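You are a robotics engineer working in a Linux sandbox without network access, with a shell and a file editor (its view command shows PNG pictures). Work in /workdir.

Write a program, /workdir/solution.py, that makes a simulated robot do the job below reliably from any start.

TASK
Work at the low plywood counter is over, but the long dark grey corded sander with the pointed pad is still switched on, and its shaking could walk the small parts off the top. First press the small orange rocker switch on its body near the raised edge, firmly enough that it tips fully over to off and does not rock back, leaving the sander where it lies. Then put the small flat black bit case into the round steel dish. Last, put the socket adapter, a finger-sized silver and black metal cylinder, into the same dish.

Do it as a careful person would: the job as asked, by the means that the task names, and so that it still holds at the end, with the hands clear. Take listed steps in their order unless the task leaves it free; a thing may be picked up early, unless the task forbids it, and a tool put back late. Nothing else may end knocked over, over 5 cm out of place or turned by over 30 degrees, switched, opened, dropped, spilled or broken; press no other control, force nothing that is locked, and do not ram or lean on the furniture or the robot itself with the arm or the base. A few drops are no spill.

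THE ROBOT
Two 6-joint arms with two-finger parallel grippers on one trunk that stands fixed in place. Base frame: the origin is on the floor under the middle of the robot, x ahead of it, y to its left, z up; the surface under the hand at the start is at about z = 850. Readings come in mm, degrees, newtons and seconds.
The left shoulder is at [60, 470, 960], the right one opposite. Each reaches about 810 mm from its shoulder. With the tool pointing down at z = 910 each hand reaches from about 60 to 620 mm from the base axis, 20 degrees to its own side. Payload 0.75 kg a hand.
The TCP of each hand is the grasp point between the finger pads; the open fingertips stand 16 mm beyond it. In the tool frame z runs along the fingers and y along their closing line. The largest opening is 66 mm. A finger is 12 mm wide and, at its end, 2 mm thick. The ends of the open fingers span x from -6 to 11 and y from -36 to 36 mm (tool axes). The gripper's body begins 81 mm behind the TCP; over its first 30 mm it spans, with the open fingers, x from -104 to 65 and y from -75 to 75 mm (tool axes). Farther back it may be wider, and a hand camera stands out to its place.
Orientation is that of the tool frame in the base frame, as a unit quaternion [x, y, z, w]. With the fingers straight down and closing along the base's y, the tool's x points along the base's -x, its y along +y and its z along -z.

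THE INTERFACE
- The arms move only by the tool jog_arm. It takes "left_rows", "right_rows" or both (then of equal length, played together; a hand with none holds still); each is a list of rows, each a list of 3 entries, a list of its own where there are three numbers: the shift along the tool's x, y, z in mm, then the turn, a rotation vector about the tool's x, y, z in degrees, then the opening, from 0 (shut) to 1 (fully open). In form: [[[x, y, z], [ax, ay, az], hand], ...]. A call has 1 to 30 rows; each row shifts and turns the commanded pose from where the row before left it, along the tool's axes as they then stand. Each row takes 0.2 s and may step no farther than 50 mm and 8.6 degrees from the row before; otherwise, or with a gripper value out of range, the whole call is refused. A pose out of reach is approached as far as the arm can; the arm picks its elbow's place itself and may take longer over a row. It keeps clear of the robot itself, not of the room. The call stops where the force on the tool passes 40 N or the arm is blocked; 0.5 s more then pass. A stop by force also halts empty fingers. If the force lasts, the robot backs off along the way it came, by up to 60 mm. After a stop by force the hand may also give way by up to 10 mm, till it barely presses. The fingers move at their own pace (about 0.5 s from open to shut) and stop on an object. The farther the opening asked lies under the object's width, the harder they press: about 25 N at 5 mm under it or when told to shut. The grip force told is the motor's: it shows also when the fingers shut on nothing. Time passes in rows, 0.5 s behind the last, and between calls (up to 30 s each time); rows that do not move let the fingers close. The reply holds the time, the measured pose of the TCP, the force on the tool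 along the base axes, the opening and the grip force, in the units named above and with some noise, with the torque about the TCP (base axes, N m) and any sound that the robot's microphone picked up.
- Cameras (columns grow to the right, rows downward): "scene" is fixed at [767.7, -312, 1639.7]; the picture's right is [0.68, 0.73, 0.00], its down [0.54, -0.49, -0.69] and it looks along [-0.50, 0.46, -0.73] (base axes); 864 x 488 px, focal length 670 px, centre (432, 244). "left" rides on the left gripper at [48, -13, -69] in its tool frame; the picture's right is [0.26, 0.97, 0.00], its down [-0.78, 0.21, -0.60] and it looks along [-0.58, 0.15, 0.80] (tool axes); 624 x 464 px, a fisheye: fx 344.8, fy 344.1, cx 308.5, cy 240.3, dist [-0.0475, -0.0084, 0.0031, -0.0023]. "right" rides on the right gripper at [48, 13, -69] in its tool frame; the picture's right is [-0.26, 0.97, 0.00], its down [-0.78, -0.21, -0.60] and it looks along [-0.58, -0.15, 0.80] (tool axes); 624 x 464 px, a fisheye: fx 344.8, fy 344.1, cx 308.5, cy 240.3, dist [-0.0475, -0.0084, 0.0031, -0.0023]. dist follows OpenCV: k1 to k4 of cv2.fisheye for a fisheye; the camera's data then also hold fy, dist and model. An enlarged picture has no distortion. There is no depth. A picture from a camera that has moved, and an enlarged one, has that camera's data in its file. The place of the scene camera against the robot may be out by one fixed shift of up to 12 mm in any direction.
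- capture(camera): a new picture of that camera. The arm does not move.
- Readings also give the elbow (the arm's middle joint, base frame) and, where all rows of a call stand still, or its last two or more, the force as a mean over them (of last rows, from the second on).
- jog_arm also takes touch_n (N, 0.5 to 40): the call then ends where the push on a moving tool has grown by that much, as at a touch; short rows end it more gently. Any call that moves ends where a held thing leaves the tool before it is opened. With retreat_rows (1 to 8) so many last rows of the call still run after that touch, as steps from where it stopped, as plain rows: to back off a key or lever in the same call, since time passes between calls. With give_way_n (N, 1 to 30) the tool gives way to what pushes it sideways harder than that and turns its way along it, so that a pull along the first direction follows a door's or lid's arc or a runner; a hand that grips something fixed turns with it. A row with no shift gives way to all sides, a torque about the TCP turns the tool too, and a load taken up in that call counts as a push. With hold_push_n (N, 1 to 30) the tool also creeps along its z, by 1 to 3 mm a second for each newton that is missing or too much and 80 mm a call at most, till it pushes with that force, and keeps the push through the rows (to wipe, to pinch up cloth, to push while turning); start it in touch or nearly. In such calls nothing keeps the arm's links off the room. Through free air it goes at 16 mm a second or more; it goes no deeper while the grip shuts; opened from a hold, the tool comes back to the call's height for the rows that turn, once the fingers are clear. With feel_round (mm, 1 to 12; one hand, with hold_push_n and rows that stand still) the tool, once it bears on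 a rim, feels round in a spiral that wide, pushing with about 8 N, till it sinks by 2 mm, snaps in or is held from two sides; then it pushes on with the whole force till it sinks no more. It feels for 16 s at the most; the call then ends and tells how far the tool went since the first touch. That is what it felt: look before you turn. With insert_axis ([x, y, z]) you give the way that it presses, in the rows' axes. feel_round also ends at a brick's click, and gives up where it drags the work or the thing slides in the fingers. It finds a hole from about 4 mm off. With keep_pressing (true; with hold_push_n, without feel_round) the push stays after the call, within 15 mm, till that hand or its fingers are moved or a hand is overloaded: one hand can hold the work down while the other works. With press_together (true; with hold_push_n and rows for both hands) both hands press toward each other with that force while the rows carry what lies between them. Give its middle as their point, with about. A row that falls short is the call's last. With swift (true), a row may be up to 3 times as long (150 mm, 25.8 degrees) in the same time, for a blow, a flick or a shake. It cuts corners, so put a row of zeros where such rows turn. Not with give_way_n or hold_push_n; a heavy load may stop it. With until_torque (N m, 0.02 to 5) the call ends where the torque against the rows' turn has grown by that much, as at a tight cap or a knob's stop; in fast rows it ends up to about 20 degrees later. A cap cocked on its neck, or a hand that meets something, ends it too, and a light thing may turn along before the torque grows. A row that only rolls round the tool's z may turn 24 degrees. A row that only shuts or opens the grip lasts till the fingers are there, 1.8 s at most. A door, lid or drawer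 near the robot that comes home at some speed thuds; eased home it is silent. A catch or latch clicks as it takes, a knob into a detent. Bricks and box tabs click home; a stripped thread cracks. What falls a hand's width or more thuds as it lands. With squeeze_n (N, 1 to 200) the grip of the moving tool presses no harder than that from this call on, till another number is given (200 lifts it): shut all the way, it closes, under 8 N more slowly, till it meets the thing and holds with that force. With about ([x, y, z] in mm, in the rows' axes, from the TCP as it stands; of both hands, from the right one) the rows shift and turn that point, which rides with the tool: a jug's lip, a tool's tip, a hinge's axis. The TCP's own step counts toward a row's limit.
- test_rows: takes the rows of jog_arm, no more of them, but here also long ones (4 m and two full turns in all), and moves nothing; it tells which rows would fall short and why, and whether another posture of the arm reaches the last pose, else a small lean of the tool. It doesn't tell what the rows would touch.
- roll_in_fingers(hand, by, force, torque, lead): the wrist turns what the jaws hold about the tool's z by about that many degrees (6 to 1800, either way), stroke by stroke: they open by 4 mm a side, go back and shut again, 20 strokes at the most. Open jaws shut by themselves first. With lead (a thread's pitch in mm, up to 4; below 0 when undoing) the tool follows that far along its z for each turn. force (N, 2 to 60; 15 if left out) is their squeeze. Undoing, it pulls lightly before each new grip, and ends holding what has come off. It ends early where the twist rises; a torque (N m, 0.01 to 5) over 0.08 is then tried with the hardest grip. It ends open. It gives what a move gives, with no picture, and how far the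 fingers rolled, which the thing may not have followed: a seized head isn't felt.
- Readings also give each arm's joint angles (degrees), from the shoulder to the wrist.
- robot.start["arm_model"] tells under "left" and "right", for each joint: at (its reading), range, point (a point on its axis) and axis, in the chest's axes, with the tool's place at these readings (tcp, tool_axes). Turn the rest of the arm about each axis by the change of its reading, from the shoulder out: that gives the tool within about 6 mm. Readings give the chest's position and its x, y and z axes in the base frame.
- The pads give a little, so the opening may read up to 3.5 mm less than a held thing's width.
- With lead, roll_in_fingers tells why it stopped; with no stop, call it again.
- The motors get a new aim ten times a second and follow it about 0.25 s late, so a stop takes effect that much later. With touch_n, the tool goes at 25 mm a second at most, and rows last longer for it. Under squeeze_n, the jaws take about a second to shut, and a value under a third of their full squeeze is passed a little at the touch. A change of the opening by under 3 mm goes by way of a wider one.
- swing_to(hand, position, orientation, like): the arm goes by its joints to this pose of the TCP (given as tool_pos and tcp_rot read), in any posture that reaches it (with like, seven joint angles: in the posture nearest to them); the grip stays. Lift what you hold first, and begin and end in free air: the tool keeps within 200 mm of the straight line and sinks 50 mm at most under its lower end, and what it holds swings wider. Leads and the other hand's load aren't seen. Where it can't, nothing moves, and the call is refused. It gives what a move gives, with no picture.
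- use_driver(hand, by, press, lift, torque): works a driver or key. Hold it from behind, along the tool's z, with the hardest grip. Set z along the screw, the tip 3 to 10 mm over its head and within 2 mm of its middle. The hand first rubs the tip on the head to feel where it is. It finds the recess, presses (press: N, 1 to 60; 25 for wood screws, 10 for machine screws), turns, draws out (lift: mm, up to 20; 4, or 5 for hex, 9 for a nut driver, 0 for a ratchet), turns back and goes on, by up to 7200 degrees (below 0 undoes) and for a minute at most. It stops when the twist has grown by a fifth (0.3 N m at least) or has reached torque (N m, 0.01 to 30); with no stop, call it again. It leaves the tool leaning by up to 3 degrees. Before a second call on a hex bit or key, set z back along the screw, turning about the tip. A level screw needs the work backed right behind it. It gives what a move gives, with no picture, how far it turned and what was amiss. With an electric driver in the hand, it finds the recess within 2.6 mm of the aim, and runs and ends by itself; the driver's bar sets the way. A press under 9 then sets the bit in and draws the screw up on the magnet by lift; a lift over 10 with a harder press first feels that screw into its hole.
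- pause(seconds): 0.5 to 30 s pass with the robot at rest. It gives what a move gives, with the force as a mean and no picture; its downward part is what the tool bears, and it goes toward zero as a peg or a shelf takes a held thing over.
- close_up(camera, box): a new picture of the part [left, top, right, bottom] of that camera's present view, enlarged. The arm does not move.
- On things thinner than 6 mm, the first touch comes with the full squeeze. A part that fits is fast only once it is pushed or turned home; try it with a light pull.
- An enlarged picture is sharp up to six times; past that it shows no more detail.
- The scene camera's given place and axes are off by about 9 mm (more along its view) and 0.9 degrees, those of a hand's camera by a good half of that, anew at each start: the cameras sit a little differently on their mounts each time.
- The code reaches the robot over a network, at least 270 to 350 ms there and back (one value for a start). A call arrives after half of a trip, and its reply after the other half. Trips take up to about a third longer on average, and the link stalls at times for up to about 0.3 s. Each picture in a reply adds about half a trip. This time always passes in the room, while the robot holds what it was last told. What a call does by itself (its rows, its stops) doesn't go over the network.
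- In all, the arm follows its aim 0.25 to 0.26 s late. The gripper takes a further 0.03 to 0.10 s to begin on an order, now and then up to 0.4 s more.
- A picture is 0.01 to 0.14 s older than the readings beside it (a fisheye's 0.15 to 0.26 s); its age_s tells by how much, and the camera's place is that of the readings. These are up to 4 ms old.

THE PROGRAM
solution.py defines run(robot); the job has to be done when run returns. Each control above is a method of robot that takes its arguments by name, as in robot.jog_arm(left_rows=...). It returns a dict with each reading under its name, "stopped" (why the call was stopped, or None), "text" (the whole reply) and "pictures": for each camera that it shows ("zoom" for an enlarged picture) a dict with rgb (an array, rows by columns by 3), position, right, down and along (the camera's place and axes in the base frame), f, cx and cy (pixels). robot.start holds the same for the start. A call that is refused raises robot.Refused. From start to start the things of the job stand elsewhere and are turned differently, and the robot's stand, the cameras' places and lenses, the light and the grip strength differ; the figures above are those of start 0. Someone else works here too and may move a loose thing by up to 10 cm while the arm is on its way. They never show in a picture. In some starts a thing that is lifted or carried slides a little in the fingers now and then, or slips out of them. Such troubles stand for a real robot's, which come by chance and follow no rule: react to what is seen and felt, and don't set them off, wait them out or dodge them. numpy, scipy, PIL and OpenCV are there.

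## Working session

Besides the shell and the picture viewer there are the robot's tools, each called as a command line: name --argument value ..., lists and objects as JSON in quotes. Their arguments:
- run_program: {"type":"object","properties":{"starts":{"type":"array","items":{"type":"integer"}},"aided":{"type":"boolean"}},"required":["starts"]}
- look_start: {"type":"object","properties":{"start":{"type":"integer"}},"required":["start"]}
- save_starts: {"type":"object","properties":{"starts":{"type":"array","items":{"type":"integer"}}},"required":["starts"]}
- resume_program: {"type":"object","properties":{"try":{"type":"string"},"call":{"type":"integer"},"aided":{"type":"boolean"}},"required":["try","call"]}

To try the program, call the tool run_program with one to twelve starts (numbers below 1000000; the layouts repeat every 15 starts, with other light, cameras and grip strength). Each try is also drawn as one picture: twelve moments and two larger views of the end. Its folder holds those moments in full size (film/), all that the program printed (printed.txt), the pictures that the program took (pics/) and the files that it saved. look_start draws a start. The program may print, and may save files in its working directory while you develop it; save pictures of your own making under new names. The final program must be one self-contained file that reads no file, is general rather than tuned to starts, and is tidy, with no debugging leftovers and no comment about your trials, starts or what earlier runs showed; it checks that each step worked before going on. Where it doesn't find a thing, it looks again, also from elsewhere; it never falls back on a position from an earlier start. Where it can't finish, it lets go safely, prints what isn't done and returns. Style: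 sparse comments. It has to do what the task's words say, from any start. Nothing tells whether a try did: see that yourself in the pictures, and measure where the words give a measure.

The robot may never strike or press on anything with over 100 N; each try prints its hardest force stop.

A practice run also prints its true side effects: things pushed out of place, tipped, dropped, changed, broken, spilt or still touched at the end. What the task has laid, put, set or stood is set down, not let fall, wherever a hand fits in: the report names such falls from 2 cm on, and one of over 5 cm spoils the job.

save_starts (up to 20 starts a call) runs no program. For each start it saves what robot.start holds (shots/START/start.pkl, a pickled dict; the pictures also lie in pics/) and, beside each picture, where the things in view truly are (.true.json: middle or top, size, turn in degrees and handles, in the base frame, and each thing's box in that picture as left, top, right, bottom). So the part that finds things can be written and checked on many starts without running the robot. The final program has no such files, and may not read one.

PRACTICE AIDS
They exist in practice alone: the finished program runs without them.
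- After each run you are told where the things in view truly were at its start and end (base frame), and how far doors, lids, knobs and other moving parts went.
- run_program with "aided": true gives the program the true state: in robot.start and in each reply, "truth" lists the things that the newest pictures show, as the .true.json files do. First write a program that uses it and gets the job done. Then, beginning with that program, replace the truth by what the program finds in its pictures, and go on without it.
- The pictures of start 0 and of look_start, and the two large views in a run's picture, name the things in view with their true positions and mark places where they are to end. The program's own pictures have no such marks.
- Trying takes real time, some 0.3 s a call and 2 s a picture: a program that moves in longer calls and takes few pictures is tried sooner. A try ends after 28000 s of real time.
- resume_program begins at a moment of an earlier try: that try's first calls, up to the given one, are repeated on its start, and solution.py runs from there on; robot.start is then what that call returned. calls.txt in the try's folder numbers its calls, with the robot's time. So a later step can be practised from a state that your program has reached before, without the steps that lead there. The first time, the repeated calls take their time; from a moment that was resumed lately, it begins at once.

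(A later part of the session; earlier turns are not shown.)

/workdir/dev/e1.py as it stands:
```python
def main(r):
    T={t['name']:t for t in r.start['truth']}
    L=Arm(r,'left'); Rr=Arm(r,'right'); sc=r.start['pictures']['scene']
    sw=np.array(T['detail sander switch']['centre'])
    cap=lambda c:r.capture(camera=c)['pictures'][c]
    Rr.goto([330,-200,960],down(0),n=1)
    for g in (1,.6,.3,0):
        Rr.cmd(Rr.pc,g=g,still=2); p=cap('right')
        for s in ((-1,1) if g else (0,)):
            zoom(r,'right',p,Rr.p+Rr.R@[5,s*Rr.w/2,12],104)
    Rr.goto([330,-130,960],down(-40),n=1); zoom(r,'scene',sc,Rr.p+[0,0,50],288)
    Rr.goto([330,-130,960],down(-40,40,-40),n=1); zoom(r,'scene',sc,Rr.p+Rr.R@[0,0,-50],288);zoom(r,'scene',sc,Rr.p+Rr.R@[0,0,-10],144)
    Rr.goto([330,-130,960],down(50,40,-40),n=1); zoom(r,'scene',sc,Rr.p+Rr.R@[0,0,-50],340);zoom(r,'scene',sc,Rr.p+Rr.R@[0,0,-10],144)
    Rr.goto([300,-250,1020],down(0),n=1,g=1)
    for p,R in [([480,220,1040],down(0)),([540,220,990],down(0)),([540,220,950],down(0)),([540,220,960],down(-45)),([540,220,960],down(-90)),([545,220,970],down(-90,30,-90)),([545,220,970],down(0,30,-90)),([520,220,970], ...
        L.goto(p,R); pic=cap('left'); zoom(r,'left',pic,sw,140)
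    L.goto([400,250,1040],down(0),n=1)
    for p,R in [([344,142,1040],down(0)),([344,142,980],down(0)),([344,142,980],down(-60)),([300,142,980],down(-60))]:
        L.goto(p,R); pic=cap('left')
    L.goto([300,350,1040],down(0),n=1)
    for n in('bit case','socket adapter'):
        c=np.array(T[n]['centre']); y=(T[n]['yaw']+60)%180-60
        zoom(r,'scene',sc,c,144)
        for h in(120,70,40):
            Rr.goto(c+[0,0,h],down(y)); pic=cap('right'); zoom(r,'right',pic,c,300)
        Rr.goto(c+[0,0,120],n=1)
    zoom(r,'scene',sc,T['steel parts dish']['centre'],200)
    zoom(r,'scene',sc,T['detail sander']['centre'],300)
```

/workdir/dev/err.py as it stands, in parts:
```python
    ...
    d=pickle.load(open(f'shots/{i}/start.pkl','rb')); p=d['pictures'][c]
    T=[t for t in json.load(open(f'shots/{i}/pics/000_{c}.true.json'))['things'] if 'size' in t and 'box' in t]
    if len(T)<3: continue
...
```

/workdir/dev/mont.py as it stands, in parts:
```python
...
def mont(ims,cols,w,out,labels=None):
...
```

View /workdir/dev/v.png

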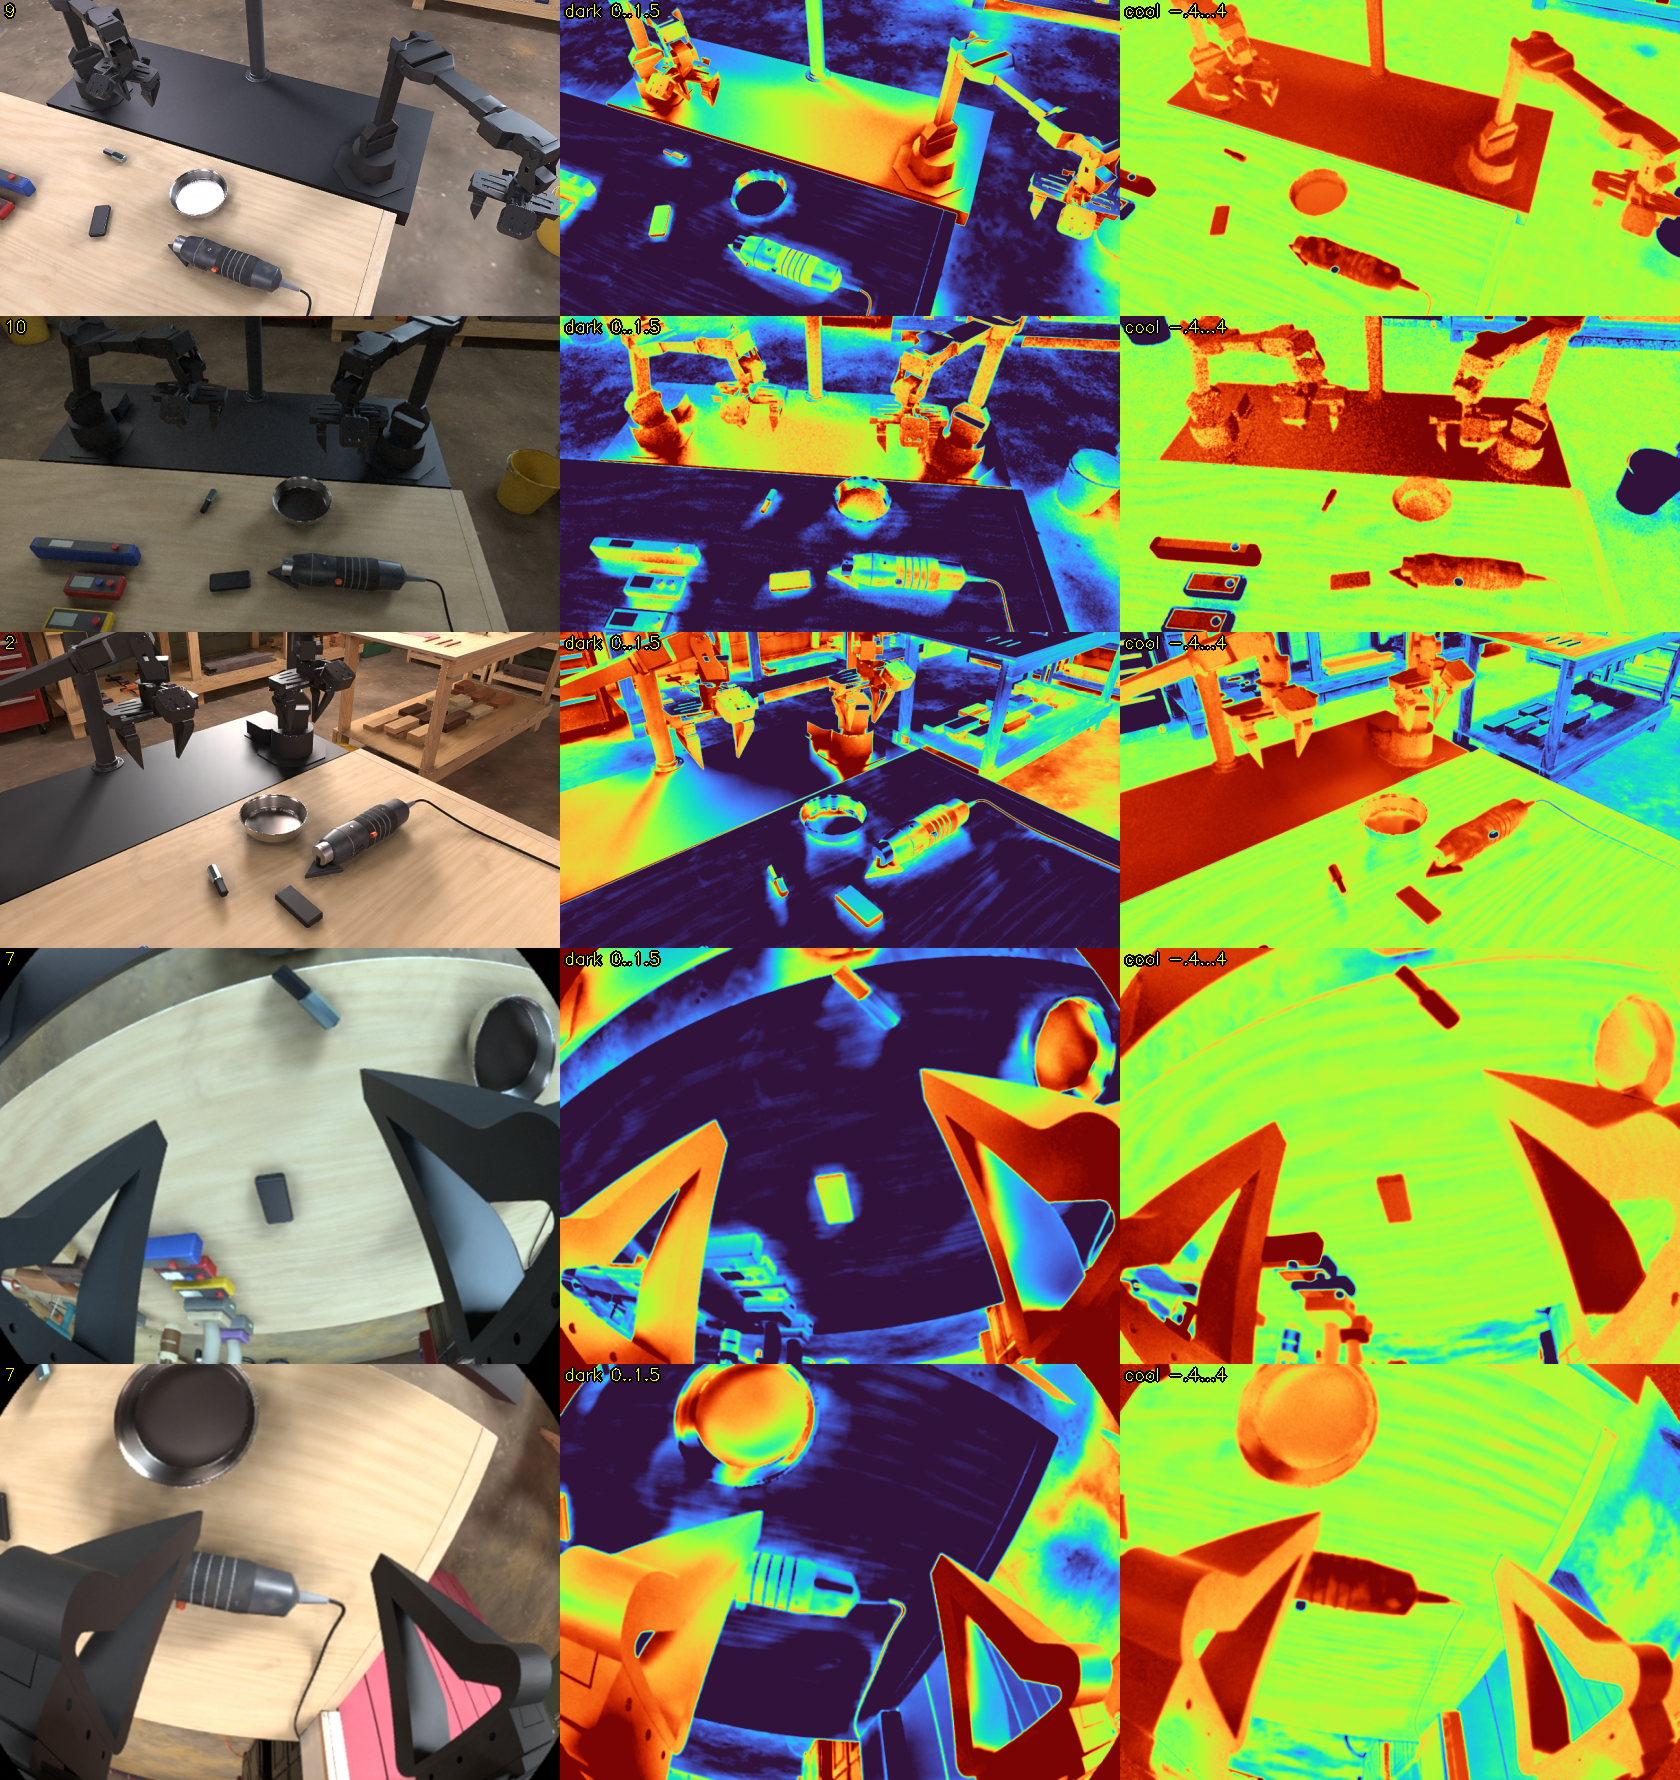

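```bash
cd /workdir; mkdir -p src; cat > src/a_vision.py <<'E'
"""Switch the sander off, then lay the bit case and the socket adapter in the steel dish.

The scene camera gives rough places. The last centimetres are steered by the hand cameras,
by fitting each thing's outline relative to the fingertips. Units: mm, degrees, newtons.
"""
from dataclasses import dataclass
from functools import cached_property
from itertools import product

import cv2
import numpy as np
from numpy.linalg import norm
from scipy.ndimage import gaussian_filter1d
from scipy.spatial.transform import Rotation

TABLE = 850.0
EX, EY, UP = np.eye(3)


# ---------------------------------------------------------------- geometry

def turn(vector):
    return Rotation.from_rotvec(vector, degrees=True).as_matrix()


def turn_of(matrix):
    return Rotation.from_matrix(matrix).as_rotvec(degrees=True)


def heading(v):
    return np.degrees(np.arctan2(v[1], v[0]))


def unit(v):
    return v / norm(v, axis=-1, keepdims=True)


def angle_between(a, b):
    return np.degrees(np.arccos(np.clip(unit(a) @ unit(b), -1, 1)))


def block(size, chamfer):
    half = np.array(size) / 2
    return np.array([sign * (half - chamfer * (1 - axis))
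                     for sign in np.array(list(product((-1, 1), repeat=3))) for axis in np.eye(3)])


def rod(sides, *rings, phase=0.0):
    """Corners of a faceted body along x; rings are (x, radius)."""
    a = 2 * np.pi * (np.arange(sides) + phase) / sides
    return np.vstack([np.c_[np.full(sides, x), r * np.cos(a), r * np.sin(a)] for x, r in rings])


# ---------------------------------------------------------------- pictures

class View:
    """A picture with its camera. hidden marks the pixels that tell nothing."""

    def __init__(self, picture, shift=0.0):
        self.picture = picture
        self.rgb = np.asarray(picture["rgb"])
        u, _, vt = np.linalg.svd(np.array([picture[k] for k in ("right", "down", "along")]).T)
        self.axes = u @ vt
        self.eye = np.array(picture["position"], float) + shift
        self.f = picture["f"]
        self.fisheye = picture.get("model") == "fisheye"
        self.hidden = np.zeros(self.rgb.shape[:2], np.float32)
        if self.fisheye:
            v, u = np.indices(self.hidden.shape)
            self.hidden[np.hypot(u - picture["cx"], v - picture["cy"]) > 0.96 * self.f] = 1

    def project(self, points):
        c = (np.asarray(points, float) - self.eye) @ self.axes
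        if self.fisheye:
            r = np.hypot(c[..., 0], c[..., 1]) + 1e-9
            a = np.minimum(np.arctan2(r, c[..., 2]), 1.45)
            scale = a * np.polyval([*self.picture["dist"][::-1], 1], a * a) / r
        else:
            scale = 1 / np.maximum(c[..., 2], 1.0)
        focal = [self.f, self.picture.get("fy", self.f)]
        return c[..., :2] * scale[..., None] * focal + [self.picture["cx"] - 0.5,
                                                         self.picture["cy"] - 0.5]

    def sample(self, image, pixels, outside=0.0):
        grid = np.clip(pixels, -9999, 9999).astype(np.float32)
        got = cv2.remap(image, grid if grid.ndim == 3 else grid[None], None, cv2.INTER_LINEAR,
                        borderMode=cv2.BORDER_CONSTANT, borderValue=outside)
        return got if grid.ndim == 3 else got[0]

    def hide(self, parts, margin=5):
        mask = np.zeros(self.hidden.shape, np.uint8)
        for part in parts:
            edge = self.project(outline([part], self.eye, 4.0)[0])
            cv2.fillPoly(mask, [np.clip(edge, -9999, 9999).round().astype(np.int32)], 1)
        self.hidden[cv2.dilate(mask, np.ones((2 * margin + 1,) * 2, np.uint8)) > 0] = 1

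    @cached_property
    def colour(self):
        """Log brightness, warmth and green tint."""
        log = np.log(cv2.GaussianBlur(self.rgb.astype(np.float32), (0, 0), 0.7) + 12)
        red, green, blue = cv2.split(log)
        return np.dstack([log.mean(2), red - blue, green - (red + blue) / 2])

    @cached_property
    def off_wood(self):
        """The colour less that of the plywood nearby."""
        grid = np.mgrid[220:680:4, -340:460:5, TABLE:TABLE + 1].reshape(3, -1).T
        pixels = self.project(grid)
        pixels = pixels[self.sample(self.hidden, pixels, 1.0) == 0]
        seen = self.sample(self.colour, pixels) if len(pixels) > 50 else self.colour.reshape(-1, 3)
        seen = seen[seen[:, 0] >= np.percentile(seen[:, 0], 85) - 0.4]
        seen = seen[seen[:, 1] >= np.percentile(seen[:, 1], 75) - 0.1]
        off = self.colour - np.median(seen, 0)
        wood = (off[..., 0] > -0.55) & (abs(off[..., 1]) < 0.11) & (abs(off[..., 2]) < 0.05)
        wood = wood * (1 - self.hidden)
        near = cv2.blur(cv2.blur(np.dstack([off * wood[..., None], wood]), (51, 51)), (51, 51))
        return off - near[..., :3] / (near[..., 3:] + 0.1)

    @cached_property
    def solid(self):
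        """0 on the plywood and its shadows, 1 on grey, black and steel things."""
        dark, cool = -self.off_wood[..., 0], -self.off_wood[..., 1]
        return np.clip(np.maximum(cool - 0.03, 0) / 0.13 + np.maximum(dark - 0.5, 0) / 0.45, 0, 1)

    @cached_property
    def orange(self):
        red_over_green = self.off_wood[..., 1] / 2 - self.off_wood[..., 2]
        return np.clip((red_over_green - 0.1) / 0.35, 0, 1)


# ---------------------------------------------------------------- outline fitting

@dataclass
class Pose:
    pos: np.ndarray
    rot: np.ndarray
    match: float = 0.0      # share of the visible outline that lies on an edge in the picture
    shown: float = 0.0      # share of the outline that is visible

    def place(self, parts):
        return [part @ self.rot.T + self.pos for part in parts]

    @property
    def yaw(self):
        return heading(self.rot[:, 0])


def outline(parts, eye, step):
    """Points on the joint silhouette of convex parts, and the outward direction at each."""
    ahead = unit(unit(np.vstack(parts) - eye).mean(0))
    side = unit(np.cross(ahead, np.eye(3)[np.argmin(abs(ahead))]))
    frame = np.array([side, np.cross(ahead, side), ahead]).T
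    points, normals, cones = [], [], []
    for part in parts:
        c = (part - eye) @ frame
        flat = 1000 * c[:, :2] / np.maximum(c[:, 2:], 1.0)
        a = part[cv2.convexHull(flat.astype(np.float32), returnPoints=False)[:, 0]]
        b = np.roll(a, -1, 0)
        out = unit(np.cross(b - eye, a - eye) + 1e-12)
        run = np.r_[0, np.cumsum(norm(b - a, axis=1))]
        at = np.arange(step / 2, run[-1], step)
        i = np.searchsorted(run, at) - 1
        points.append(a[i] + (b - a)[i] * ((at - run[i]) / np.diff(run)[i])[:, None])
        normals.append(out[i])
        cones.append(out)
    owner = np.concatenate([np.full(len(p), k) for k, p in enumerate(points)])
    points, normals = np.vstack(points), np.vstack(normals)
    keep = np.ones(len(points), bool)
    for k, cone in enumerate(cones):
        keep &= (owner == k) | (((points - eye) @ cone.T).max(1) > 0.3)
    return points[keep], normals[keep]


def find_edges(view, inside, points, normals, reach):
    """For each outline point: how far out the picture's edge lies, how clear, and if visible."""
    pixel = np.median(norm(points - view.eye, axis=1)) / view.f
    step = max(0.7 * pixel, reach / 25)
    n = int(np.ceil(reach / step)) + 8
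    s = np.arange(-n, n + 1) * step
    pixels = view.project(points[:, None] + normals[:, None] * s[:, None])
    hidden = view.sample(view.hidden, pixels, 1.0)
    drop = -gaussian_filter1d(view.sample(inside, pixels), 3.0, axis=1, order=1) * 7.5
    colour = view.sample(view.colour, pixels)
    colour[..., 0] = np.exp(colour[..., 0] - np.percentile(colour[..., 0], 90))
    sharp = norm(gaussian_filter1d(colour, 1.2, axis=1, order=1) * [2, 1.5, 1.5], axis=2)
    clear = np.clip(drop, 0, 1) * (gaussian_filter1d(hidden, 2.0, axis=1) < 0.1)
    strength = np.minimum(clear, 0.4) * sharp
    score = strength * np.exp(-0.5 * (s / (reach + step)) ** 2)
    score[:, :7] = score[:, -7:] = 0
    rows, best = np.arange(len(points)), np.clip(score.argmax(1), 1, 2 * n - 1)
    a, b, c = (strength[rows, best + k] for k in (-1, 0, 1))
    between = np.clip((c - a) / (2 * np.maximum(2 * b - a - c, 1e-6)), -1, 1)
    weight = np.clip((clear[rows, best] - 0.1) / 0.3, 0, 1)
    return s[best] + between * step, weight, hidden[:, n - 3:n + 4].max(1) == 0


def fit(view, parts, guess, reaches, shift_sd, turn_sd, inside=None, use=None):
    """Move the parts from the guessed pose till their outline lies on the picture's edges.

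    shift_sd and turn_sd say how far the guess may be out; use picks outline points to go by.
    """
    inside = view.solid if inside is None else inside
    prior = 1 / np.r_[np.broadcast_to(shift_sd, 3), np.radians(np.broadcast_to(turn_sd, 3))]
    pose = Pose(np.array(guess.pos, float), guess.rot)
    step = np.ptp(np.vstack(parts), axis=0).max() / 60
    for reach in reaches:
        points, normals = outline(pose.place(parts), view.eye, step)
        if use:
            keep = use((points - pose.pos) @ pose.rot)
            points, normals = points[keep], normals[keep]
        if len(points) < 10:
            return Pose(guess.pos, guess.rot)
        offset, weight, visible = find_edges(view, inside, points, normals, reach)
        slope = np.c_[normals, np.cross(points - pose.pos, normals)]
        back = np.r_[guess.pos - pose.pos, np.radians(turn_of(guess.rot @ pose.rot.T))]
        change = np.zeros(6)
        for spread in (1.0, 0.5, 0.3, 0.2, 0.2):
            w = np.sqrt(weight) / (1 + ((offset - slope @ change) / (spread * reach)) ** 2) / reach
            change = np.linalg.lstsq(np.r_[slope * w[:, None], np.diag(prior)],
                                     np.r_[offset * w, back * prior], rcond=None)[0]
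        on_edge = (abs(offset - slope @ change) < reach / 2) & (weight > 0.3) & visible
        pose = Pose(pose.pos + change[:3], turn(np.degrees(change[3:])) @ pose.rot,
                    on_edge.sum() / max(visible.sum(), 10), visible.mean())
    return pose
E
cat > dev/fing2.py <<'E'
import sys; sys.path[:0]=['dev','src']
from a_vision import *; import pickle; from mont import mont
from scipy.optimize import least_squares
np.set_printoptions(precision=2,suppress=True,linewidth=200)
def finger(q,s,w=66):
    x1,x0,xa,ya,xb=q
    v=np.array([[x1,0,16],[x0,0,16],[x1,1.6,16],[x0,1.6,16],[xa,ya,-34],[xa,0,-34],[xb,0,-34],[xb,ya,-34]],float)
    v[:,1]=s*(v[:,1]+w/2-0.2); return v
def toolview(d,h):
    v=View(d['pictures'][h]); v.solid
    P=np.array(d[h+'_tool_pos']);R=Rotation.from_quat(d[h+'_tcp_rot']).as_matrix()
    v.axes=R.T@v.axes; v.eye=R.T@(v.eye-P); return v
q=np.array([8,-2,24,27,-17.])
V=[(i,h,toolview(d,h)) for i in range(60) for d in [pickle.load(open(f'shots/{i}/start.pkl','rb'))] for h in('right','left') if abs(d[h+'_tool_pos'][1])<400]
for it in range(4):
    parts=[finger(q,1),finger(q,-1)]; out=[]; data=[]
    for i,h,v in V:
        p=max((fit(v,parts,Pose(np.array(o,float),np.eye(3)),(8,6,4,2,1,1),8,.5,use=lambda x:x[:,2]>-25) for o in [(0,0,0),(6,0,0),(-6,0,0)]),key=lambda p:p.match)
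        if p.match>.5:
            out.append(np.r_[p.pos,turn_of(p.rot),p.match,h=='left'])
            X,N=outline(p.place(parts),v.eye,1.5); o,w,_=find_edges(v,v.solid,X,N,2.); k=(w>.5)&(((X-p.pos)@p.rot)[:,2]>-25)
            data.append((p,v,(X+N*o[:,None])[k]))
    out=np.array(out); print(len(V),len(out),out.mean(0),out.std(0),out[out[:,7]==1].mean(0))
    def res(q):
        r=[]
        for p,v,E in data:
            d=[]
            for part in p.place([finger(q,1),finger(q,-1)]):
                _,N=outline([part],v.eye,1.); d.append(((E-v.eye)@N.T).max(1))
            r.append(np.minimum(*d))
        return np.concatenate(r)
    s=least_squares(res,q,loss='cauchy',f_scale=.2,diff_step=1e-3); q=s.x; q[[0,1,2,4]]+=out[:,0].mean(); print(q,np.median(abs(s.fun)))
ims=[]
for p,v,E in data[:6]:
    im=v.rgb[...,::-1].copy()
    for u in v.project(outline(p.place(parts),v.eye,1)[0]): cv2.circle(im,tuple(u.round().astype(int)),1,(0,255,0),-1)
    ims.append(im)
mont(ims,3,624,'dev/v.png')
E
time python3 dev/fing2.py
```

```text
/workdir/dev/fing2.py:23: RuntimeWarning: Mean of empty slice.
  out=np.array(out); print(len(V),len(out),out.mean(0),out.std(0),out[out[:,7]==1].mean(0))
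numpy/_core/_methods.py:144: RuntimeWarning: invalid value encountered in scalar divide
  ret = ret.dtype.type(ret / rcount)
numpy/_core/_methods.py:222: RuntimeWarning: Degrees of freedom <= 0 for slice
  ret = _var(a, axis=axis, dtype=dtype, out=out, ddof=ddof,
numpy/_core/_methods.py:180: RuntimeWarning: invalid value encountered in divide
  arrmean = um.true_divide(arrmean, div, out=arrmean,
numpy/_core/_methods.py:214: RuntimeWarning: invalid value encountered in scalar divide
  ret = ret.dtype.type(ret / rcount)
Traceback (most recent call last):
  File "/workdir/dev/fing2.py", line 23, in <module>
    out=np.array(out); print(len(V),len(out),out.mean(0),out.std(0),out[out[:,7]==1].mean(0))
                                                                        ~~~^^^^^
IndexError: too many indices for array: array is 1-dimensional, but 2 were indexed

real	0m5.968s
user	0m4.843s
sys	0m1.045s
```

View /workdir/dev/v.png

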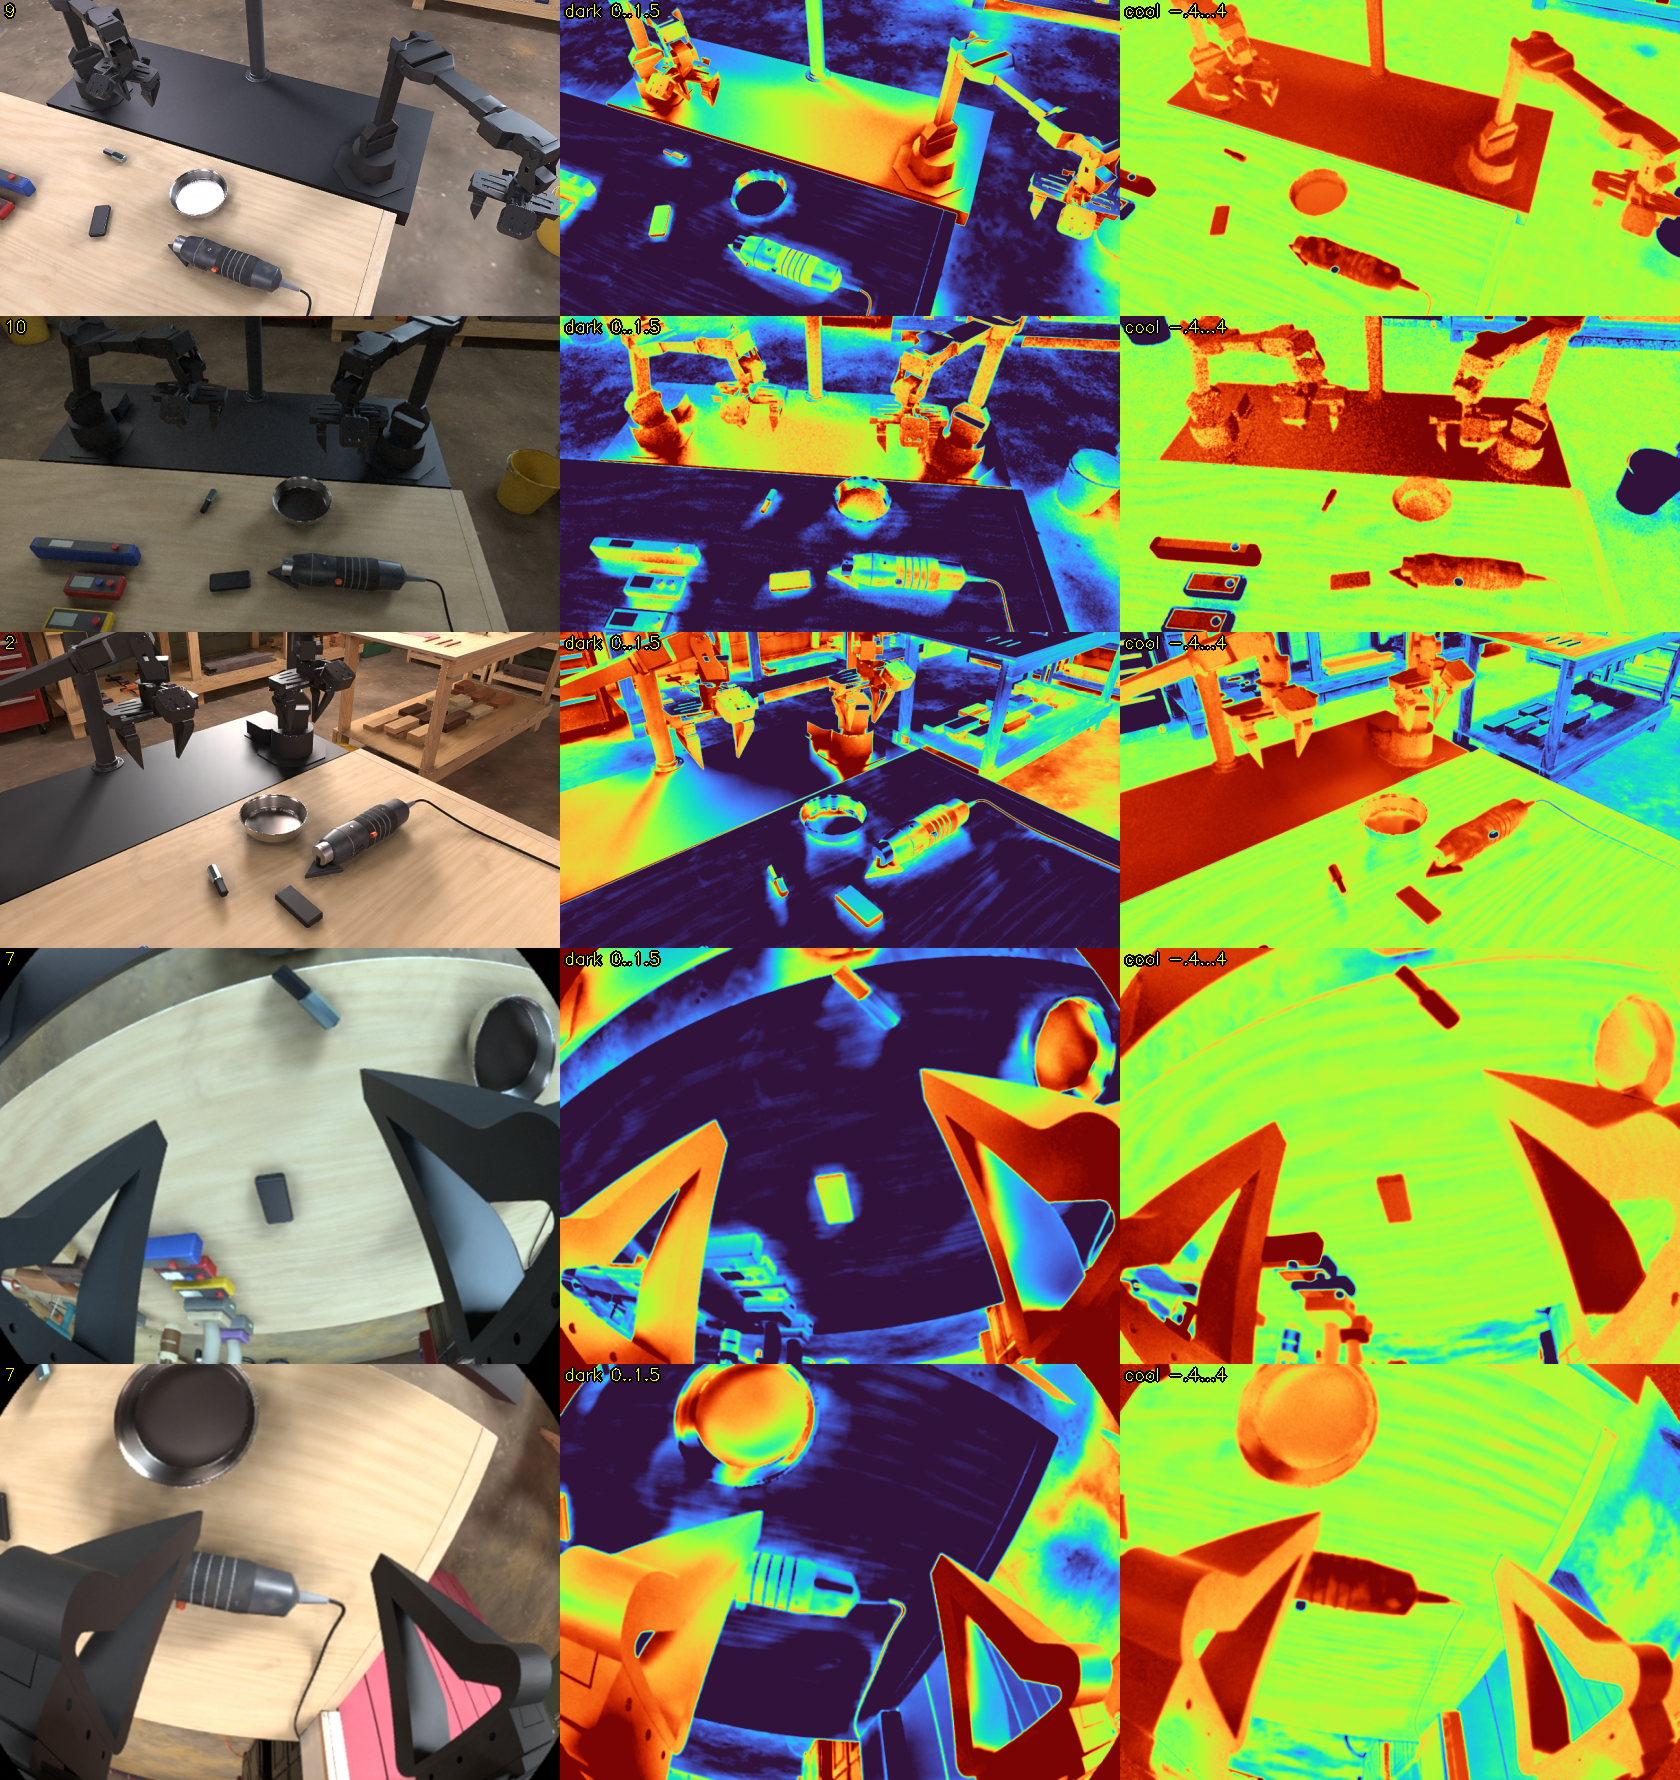

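```bash
cd /workdir; sed -i 's/if p.match>.5:/if p.match>(.2 if it<3 else .55):/; s/range(4):/range(7):/; s/find_edges(v,v.solid,X,N,2.)/find_edges(v,v.solid,X,N,5. if it<3 else 2.)/; s/f_scale=.2/f_scale=1 if it<3 else .2/; s/mont(ims,3,624/mont(ims,3,450/' dev/fing2.py; rm dev/v.png; time python3 dev/fing2.py
```

```text
84 76 [ 0.62 -0.3  -3.31  0.   -0.   -0.    0.25  0.33] [3.35 3.14 2.59 0.01 0.01 0.01 0.03 0.47] [ 0.72 -0.86 -2.9   0.   -0.   -0.    0.25  1.  ]
[  9.6   -2.16  18.57  27.04 -11.83] 0.5375210174540268
84 84 [ 0.29 -0.36 -4.42 -0.01  0.01  0.01  0.65  0.37] [3.39 3.49 4.15 0.06 0.05 0.12 0.09 0.48] [ 0.13 -1.63 -4.17 -0.    0.03 -0.01  0.68  1.  ]
[  9.89  -1.69  19.3   25.38 -10.97] 0.14964402164937718
84 84 [-0.17 -0.39 -3.88 -0.01  0.01  0.01  0.67  0.37] [3.37 3.5  4.33 0.06 0.05 0.12 0.08 0.48] [-0.27 -1.75 -3.74  0.    0.01 -0.03  0.7   1.  ]
[  9.71  -1.5   19.4   24.45 -10.82] 0.13710901091210875
84 80 [-0.04 -0.56 -3.5   0.    0.01 -0.    0.69  0.38] [3.17 3.4  4.4  0.06 0.05 0.12 0.07 0.48] [-0.09 -1.78 -3.51  0.01  0.01 -0.04  0.71  1.  ]
[  9.66  -1.24  19.51  23.95 -10.91] 0.10582584499572922
84 80 [-0.1  -0.58 -3.2   0.    0.01 -0.01  0.71  0.38] [3.19 3.4  4.36 0.07 0.05 0.12 0.07 0.48] [-0.12 -1.77 -3.29  0.01  0.01 -0.04  0.73  1.  ]
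[  9.56  -1.03  19.5   23.62 -11.06] 0.09754007659287385
84 80 [-0.09 -0.59 -2.9   0.    0.   -0.01  0.72  0.38] [3.21 3.41 4.42 0.07 0.06 0.12 0.07 0.48] [-0.1  -1.75 -3.03  0.01  0.   -0.03  0.74  1.  ]
[  9.46  -0.93  19.46  23.43 -11.1 ] 0.08913219205957995
84 81 [-0.21 -0.58 -2.58  0.01  0.   -0.01  0.73  0.37] [3.45 3.4  4.46 0.07 0.06 0.12 0.07 0.48] [-0.06 -1.78 -2.85  0.02  0.   -0.04  0.74  1.  ]
[  9.24  -0.99  19.28  23.28 -11.23] 0.08409850418819453
real	0m28.273s
user	0m28.055s
sys	0m0.733s
```

View /workdir/dev/v.png

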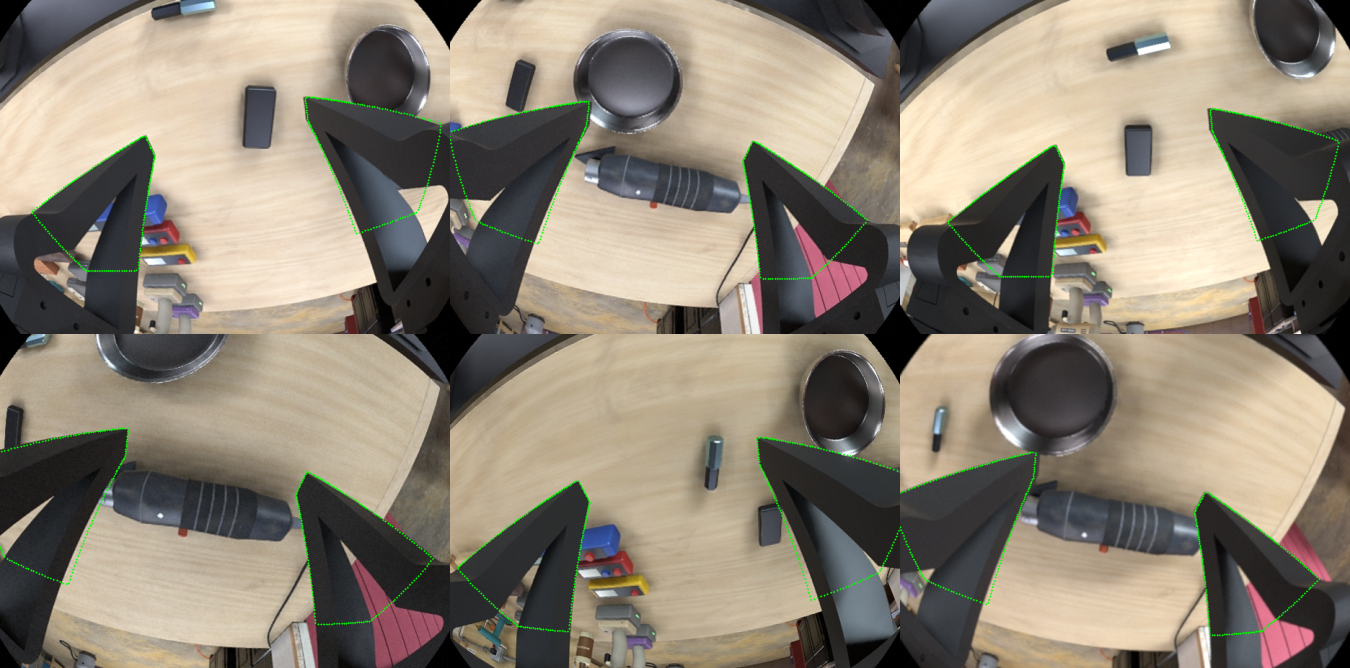

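```bash
cd /workdir; cat > dev/fing2.py <<'E'
import sys; sys.path[:0]=['dev','src']
from a_vision import *; import pickle; from mont import mont
from scipy.optimize import least_squares
from scipy.sparse import lil_matrix
np.set_printoptions(precision=2,suppress=True,linewidth=200)
def finger(q,s,w=66):
    x1,x0,xa,ya,xb,yb,th,y0=q
    v=np.array([[x1,0,16],[x0,0,16],[x1,th,16],[x0,th,16],[xa,ya,-34],[xa,yb,-34],[xb,yb,-34],[xb,ya,-34]],float)
    v[:,1]=s*(v[:,1]+w/2+y0); return v
def toolview(d,h,pic=None):
    v=View(pic or d['pictures'][h]); v.solid
    P=np.array(d[h+'_tool_pos']);R=Rotation.from_quat(d[h+'_tcp_rot']).as_matrix()
    v.axes=R.T@v.axes; v.eye=R.T@(v.eye-P); v.w=d[h+'_grip_width']; return v
q=np.array([9.2,-1,19.3,23.3,-13,2.5,1.5,-.2])
V=[(i,h,toolview(d,h)) for i in range(60) for d in [pickle.load(open(f'shots/{i}/start.pkl','rb'))] for h in('right','left') if abs(d[h+'_tool_pos'][1])<400]
for h in('left','right'): print(h,np.mean([v.eye for i,k,v in V if k==h],0),np.std([v.eye for i,k,v in V if k==h],0))
Z=[]
for n,k,o in pickle.load(open('runs/003_start0/log.pkl','rb'))[1:14]:
    if 'right_tool_pos' in o: last=o
    for pic in o['pictures'].values():
        v=toolview(last,'right',pic); v.eye=V[0][2].eye; v.axes=V[0][2].axes; Z.append(v)
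def cone(parts,v,E):
    return np.min([((E-v.eye)@np.unique(outline([p],v.eye,.7)[1],axis=0).T).max(1) for p in parts],0)
for it in range(2):
    parts=[finger(q,1),finger(q,-1)]; data=[]; P=[]
    for i,h,v in V:
        p=max((fit(v,parts,Pose(np.array(o,float),np.eye(3)),(8,6,4,2,1,1),8,.5,use=lambda x:x[:,2]>-25) for o in [(0,0,0),(6,0,0),(-6,0,0)]),key=lambda p:p.match)
        if p.match>.6:
            for u in ([v] if P else [v]+Z):
                X,N=outline(p.place([finger(q,1,u.w),finger(q,-1,u.w)]),u.eye,1.5 if u.fisheye else .4); o,w,vis=find_edges(u,u.solid,X,N,1.5); k=vis&(w>.5)&(((X-p.pos)@p.rot)[:,2]>-25)
                data.append((len(P),u,(X+N*o[:,None])[k]))
            P.append(np.r_[p.pos,0,0,0,p.match])
    P=np.array(P); print(len(P),P.mean(0),P.std(0))
    def res(x):
        q=x[:8];T=x[8:].reshape(-1,6)
        return np.concatenate([cone(Pose(T[j,:3],turn(T[j,3:])).place([finger(q,1,v.w),finger(q,-1,v.w)]),v,E) for j,v,E in data]+[T[:,3:].ravel()*.2])
    n=sum(len(E) for _,_,E in data); S=lil_matrix((n+3*len(P),8+6*len(P))); r=0
    for j,v,E in data: S[r:r+len(E),:8]=1; S[r:r+len(E),8+6*j:14+6*j]=1; r+=len(E)
    for j in range(len(P)): S[n+3*j:n+3*j+3,11+6*j:14+6*j]=1
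    s=least_squares(res,np.r_[q,P[:,:6].ravel()],loss='soft_l1',f_scale=.1,jac_sparsity=S,max_nfev=25,x_scale='jac'); q=s.x[:8]; T=s.x[8:].reshape(-1,6); q[[0,1,2,4]]+=T[:,0].mean()
    print(q,np.median(abs(s.fun)),T.mean(0),T.std(0),abs(T).max(0),T[0],T[1])
E
time python3 dev/fing2.py
```

```text
left [ 47.84 -12.66 -69.04] [0.42 0.5  0.17]
right [ 47.85  12.73 -70.21] [0.79 0.65 0.35]
82 [-0.42 -0.62 -1.18  0.    0.    0.    0.81] [3.55 3.33 4.85 0.   0.   0.   0.08]
[  8.68  -1.22  18.85  23.07 -18.84   4.8    1.73  -0.11] 0.022742189216498773 [-0.51 -0.73 -1.04 -0.06 -0.   -0.11] [3.62 3.34 5.09 0.35 0.33 0.37] [11.7   8.42 12.58  0.82  1.02  1.04] [ 1.25  1.69  3.53  0.02  0.39 -0.17] [ 1.75 -1.1   1.32 -0.28  0.13  0.3 ]
83 [-0.13 -0.71 -0.82  0.    0.    0.    0.84] [3.61 3.35 4.98 0.   0.   0.   0.08]
[  8.6   -1.3   18.71  23.2  -19.03   4.85   1.74  -0.11] 0.022344698339829175 [-0.11 -0.75 -0.92 -0.04 -0.02 -0.1 ] [3.64 3.34 5.06 0.35 0.33 0.36] [11.23  8.43 12.58  0.82  1.02  1.02] [ 1.73  1.69  3.51  0.01  0.37 -0.18] [ 2.23 -1.09  1.31 -0.25  0.11  0.3 ]
real	0m42.940s
user	0m46.931s
sys	0m0.845s
```

```bash
cd /workdir; cat > dev/bund.py <<'E'
import sys; sys.path[:0]=['dev','src']
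from a_vision import *; import pickle, json; from mont import mont
from scipy.optimize import least_squares
from scipy.sparse import lil_matrix
np.set_printoptions(precision=2,suppress=True,linewidth=200)
FING=np.array([[x,y,z] for z,xs,ys in((16,(8.6,-1.3),(-.1,1.6)),(-34,(18.7,-19),(4.7,23.1))) for x in xs for y in ys])
ROOT=np.array([[x,y,z] for z,xs,ys in((-34,(18.7,-19),(4.7,23.1)),(-42,(27,-22),(5,29)),(-62,(27,-30),(6,31)),(-80,(20,-30),(4,31))) for x in xs for y in ys])
def fingers(w,P=(FING,)): return [(f+[0,w/2,0])*[1,s,1] for s in(1,-1) for f in P]
def views(run,off):
    out=[];last=None
    for i,(n,k,o) in enumerate(pickle.load(open(f'runs/{run}/log.pkl','rb'))):
        if 'right_tool_pos' in o: last=o
        for c,pic in o['pictures'].items():
            h=k.get('camera',c)
            if h=='scene': v=View(pic)
            else:
                P=np.array(last[h+'_tool_pos']);R=Rotation.from_quat(last[h+'_tcp_rot']).as_matrix()
                v=View(pic,-R@off[h]); v.tool=Pose(P,R); v.hide(v.tool.place(fingers(last[h+'_grip_width'],(FING,ROOT)))); v.q=last[h+'_joint angles']
            v.h=h; v.i=i; out.append(v)
    return out
def draw(v,parts,im=None,col=(0,255,0),step=None):
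    if im is None: im=v.rgb[...,::-1].copy(); im[v.hidden>0,0]=120
    d=norm(np.vstack(parts).mean(0)-v.eye)/v.f
    for u in v.project(outline(parts,v.eye,step or 5*d)[0]):
        if abs(u).max()<5000: cv2.circle(im,tuple((u*8).round().astype(int)),6,col,-1,cv2.LINE_AA,3)
    return im
def cone(parts,v,E):
    r=[]
    for p in parts:
        N=outline([p],v.eye,np.ptp(p,axis=0).max()/50)[1]; r.append(((E-v.eye)@N.T).max(1))
    return np.min(r,0)
def bundle(shape,q,sd,items,reach,inside=lambda v:v.solid,use=None,its=3,psd=(30,5)):
    q=np.array(q,float); q0=q.copy(); m=len(q); P=[p for v,p in items]
    for it in range(its):
        data=[]
        for (v,_),p in zip(items,P):
            parts=shape(q); X,N=outline(p.place(parts),v.eye,np.ptp(np.vstack(parts),axis=0).max()/80)
            o,w,vis=find_edges(v,inside(v),X,N,reach[it]); k=vis&(w>.5)
            if use: k&=use((X-p.pos)@p.rot)
            data.append((v,(X+N*o[:,None])[k]))
        def res(x):
            T=x[m:].reshape(-1,6); parts=shape(x[:m])
            return np.concatenate([cone(Pose(p.pos+t[:3],turn(t[3:])@p.rot).place(parts),v,E) for (v,E),p,t in zip(data,P,T)]+[(T/np.repeat(psd,3)).ravel()*.3,(x[:m]-q0)/sd*.3])
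        n=sum(len(E) for _,E in data); S=lil_matrix((n+6*len(P)+m,m+6*len(P))); r=0; S[:,:m]=1
        for j,(v,E) in enumerate(data): S[r:r+len(E),m+6*j:m+6+6*j]=1; r+=len(E); S[n+6*j:n+6*j+6,m+6*j:m+6+6*j]=1
        s=least_squares(res,np.r_[q,np.zeros(6*len(P))],loss='soft_l1',f_scale=reach[it]/10,jac_sparsity=S,max_nfev=25,x_scale='jac')
        q=s.x[:m]; P=[Pose(p.pos+t[:3],turn(t[3:])@p.rot) for p,t in zip(P,s.x[m:].reshape(-1,6))]
        print(q,np.median(abs(s.fun[:n])).round(3))
    return q,P
def truth(i):
    T={}
    for c in('scene','left','right'):
        for t in json.load(open(f'shots/{i}/pics/000_{c}.true.json'))['things']: T[t['name']]=t
    o={k:Pose(np.array(T[n]['centre']),turn(UP*T[n]['yaw'])) for k,n in(('case','bit case'),('adapter','socket adapter'),('dish','steel parts dish')) if n in T}
    if 'detail sander switch' in T: o['sander']=Pose(np.array(T['detail sander switch']['pivot'])-[22,5,9],turn(UP*-90))
    return o if len(o)==4 else truth((i+15)%60)
E
cat > dev/m1.py <<'E'
from bund import *
V=views('003_start0',{'right':np.array([1.8,1.7,3.5]),'left':np.array([2.3,-1.1,1.3])}); T=truth(0); ims=[];lab=[]
def go(name,shape,q,sd,vs,t,**k):
    it=[(v,max((fit(v,shape(q),Pose(t.pos+[a,b,0],t.rot),(15,10,6,4,2,2),30,6) for a in(-15,0,15) for b in(-15,0,15)),key=lambda p:p.match*p.shown)) for v in vs]
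    q,P=bundle(shape,q,np.array(sd),it,(2.5,1.5,1.5),**k)
    for v,p,(_,p0) in zip(vs,P,it):
        p=fit(v,shape(q),p,(1.5,1.5),30,6)
        print(name,v.i,v.h,p.pos-t.pos,turn_of(p.rot@t.rot.T),round(p.match,2),round(p.shown,2),v.tool.pos if v.h!='scene' else '')
        if v.i in(80,87,88,76,102,101,90,68,74,104): ims.append(draw(v,p.place(shape(q)))); lab.append(v.i)
go('case',lambda q:[block((90,q[0],q[1]),q[2])],[40,16,3],[.3,.3,2],[v for v in V if 76<=v.i<=88],T['case'])
go('ad',lambda q:[rod(8,(-37.5,q[0]-1),(-36,q[0]),(q[1]-2,q[0]),(q[1],q[0]-2),phase=.5),rod(6,(q[1],q[2]),(36,q[2]),(37.5,q[2]-1.5),phase=q[3])],[11,2,8,.2],[2,3,2,1],[v for v in V if 90<=v.i<=102],T['adapter'])
go('dish',lambda q:[rod(48,(21,q[0]))[:,::-1]],[75],[.01],[v for v in V if 65<=v.i<=74 or v.i==104],T['dish'])
mont(ims,4,450,'dev/v.png',lab)
E
time python3 dev/m1.py
```

```text
[39.2  14.46  3.28] 0.063
[39.19 13.6   3.27] 0.059
[39.19 13.35  3.26] 0.057
case 76 scene [-14.83  11.44 -23.66] [0.22 6.67 0.72] 0.95 1.0 
case 79 right [-1.5   8.28 -0.58] [2.25 0.83 0.6 ] 1.0 1.0 [382.  -46.9 977.8]
case 80 right [-1.12  8.37 -1.22] [1.82 0.34 0.6 ] 1.0 1.0 [382.  -46.9 977.8]
case 83 right [-1.53  6.11  0.07] [2.3  0.21 0.47] 1.0 1.0 [382.6 -47.9 925.3]
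case 84 right [-1.32  6.37  0.4 ] [2.05 0.26 0.47] 1.0 1.0 [382.6 -47.9 925.3]
case 87 right [-1.4   5.58  0.17] [ 1.86 -0.22  0.48] 1.0 1.0 [382.4 -48.2 897.3]
case 88 right [-1.17  5.51 -0.56] [ 1.87 -1.55  0.83] 1.0 1.0 [382.4 -48.2 897.3]
[11.23  2.6   8.94 -0.23] 0.157
[11.46  2.56  9.27 -0.29] 0.117
[11.46  2.56  9.27 -0.29] 0.126
ad 90 scene [-6.17  4.04 -0.06] [ 3.64 -9.   -2.66] 0.32 1.0 
ad 93 right [-4.25  6.74 -3.06] [ 0.73 -5.66  1.03] 0.81 1.0 [213.6 -97.5 978. ]
ad 94 right [-4.68  6.08  1.89] [-5.83 -0.52  1.01] 0.94 1.0 [213.6 -97.5 978. ]
ad 97 right [-3.95  5.32 -1.67] [ 0.3  -8.79  0.62] 0.87 1.0 [213.7 -96.8 929.7]
ad 98 right [-4.46  4.83  1.54] [-3.48 -2.54  0.95] 0.93 1.0 [213.7 -96.8 929.7]
ad 101 right [-3.99  4.53 -0.06] [-1.8  -4.94  0.93] 0.86 1.0 [213.6 -97.1 900.9]
ad 102 right [-4.12  4.39  0.56] [-1.74 -5.1   0.88] 0.92 1.0 [213.6 -97.1 900.9]
[75.] 0.194
[75.] 0.182
[75.] 0.181
dish 65 left [ 3.97  3.34 -1.53] [ 1.56  2.04 -0.14] 0.77 0.88 [ 343.6  141.9 1039.7]
dish 68 left [ 3.41  2.45 -1.41] [1.16 0.83 3.75] 0.82 0.7 [343.7 141.8 980.1]
dish 71 left [ 2.95  1.94 -2.05] [ 0.1  -0.34 -1.08] 0.84 0.7 [343.  142.6 981.7]
dish 74 left [ 2.81  1.52 -0.45] [ 1.9  -0.94  2.68] 0.86 0.86 [298.6 143.5 976.6]
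dish 104 scene [-1.08  2.87  4.95] [ 0.56 -0.06  1.3 ] 1.0 1.0 
real	0m6.066s
user	0m5.985s
sys	0m0.288s
```

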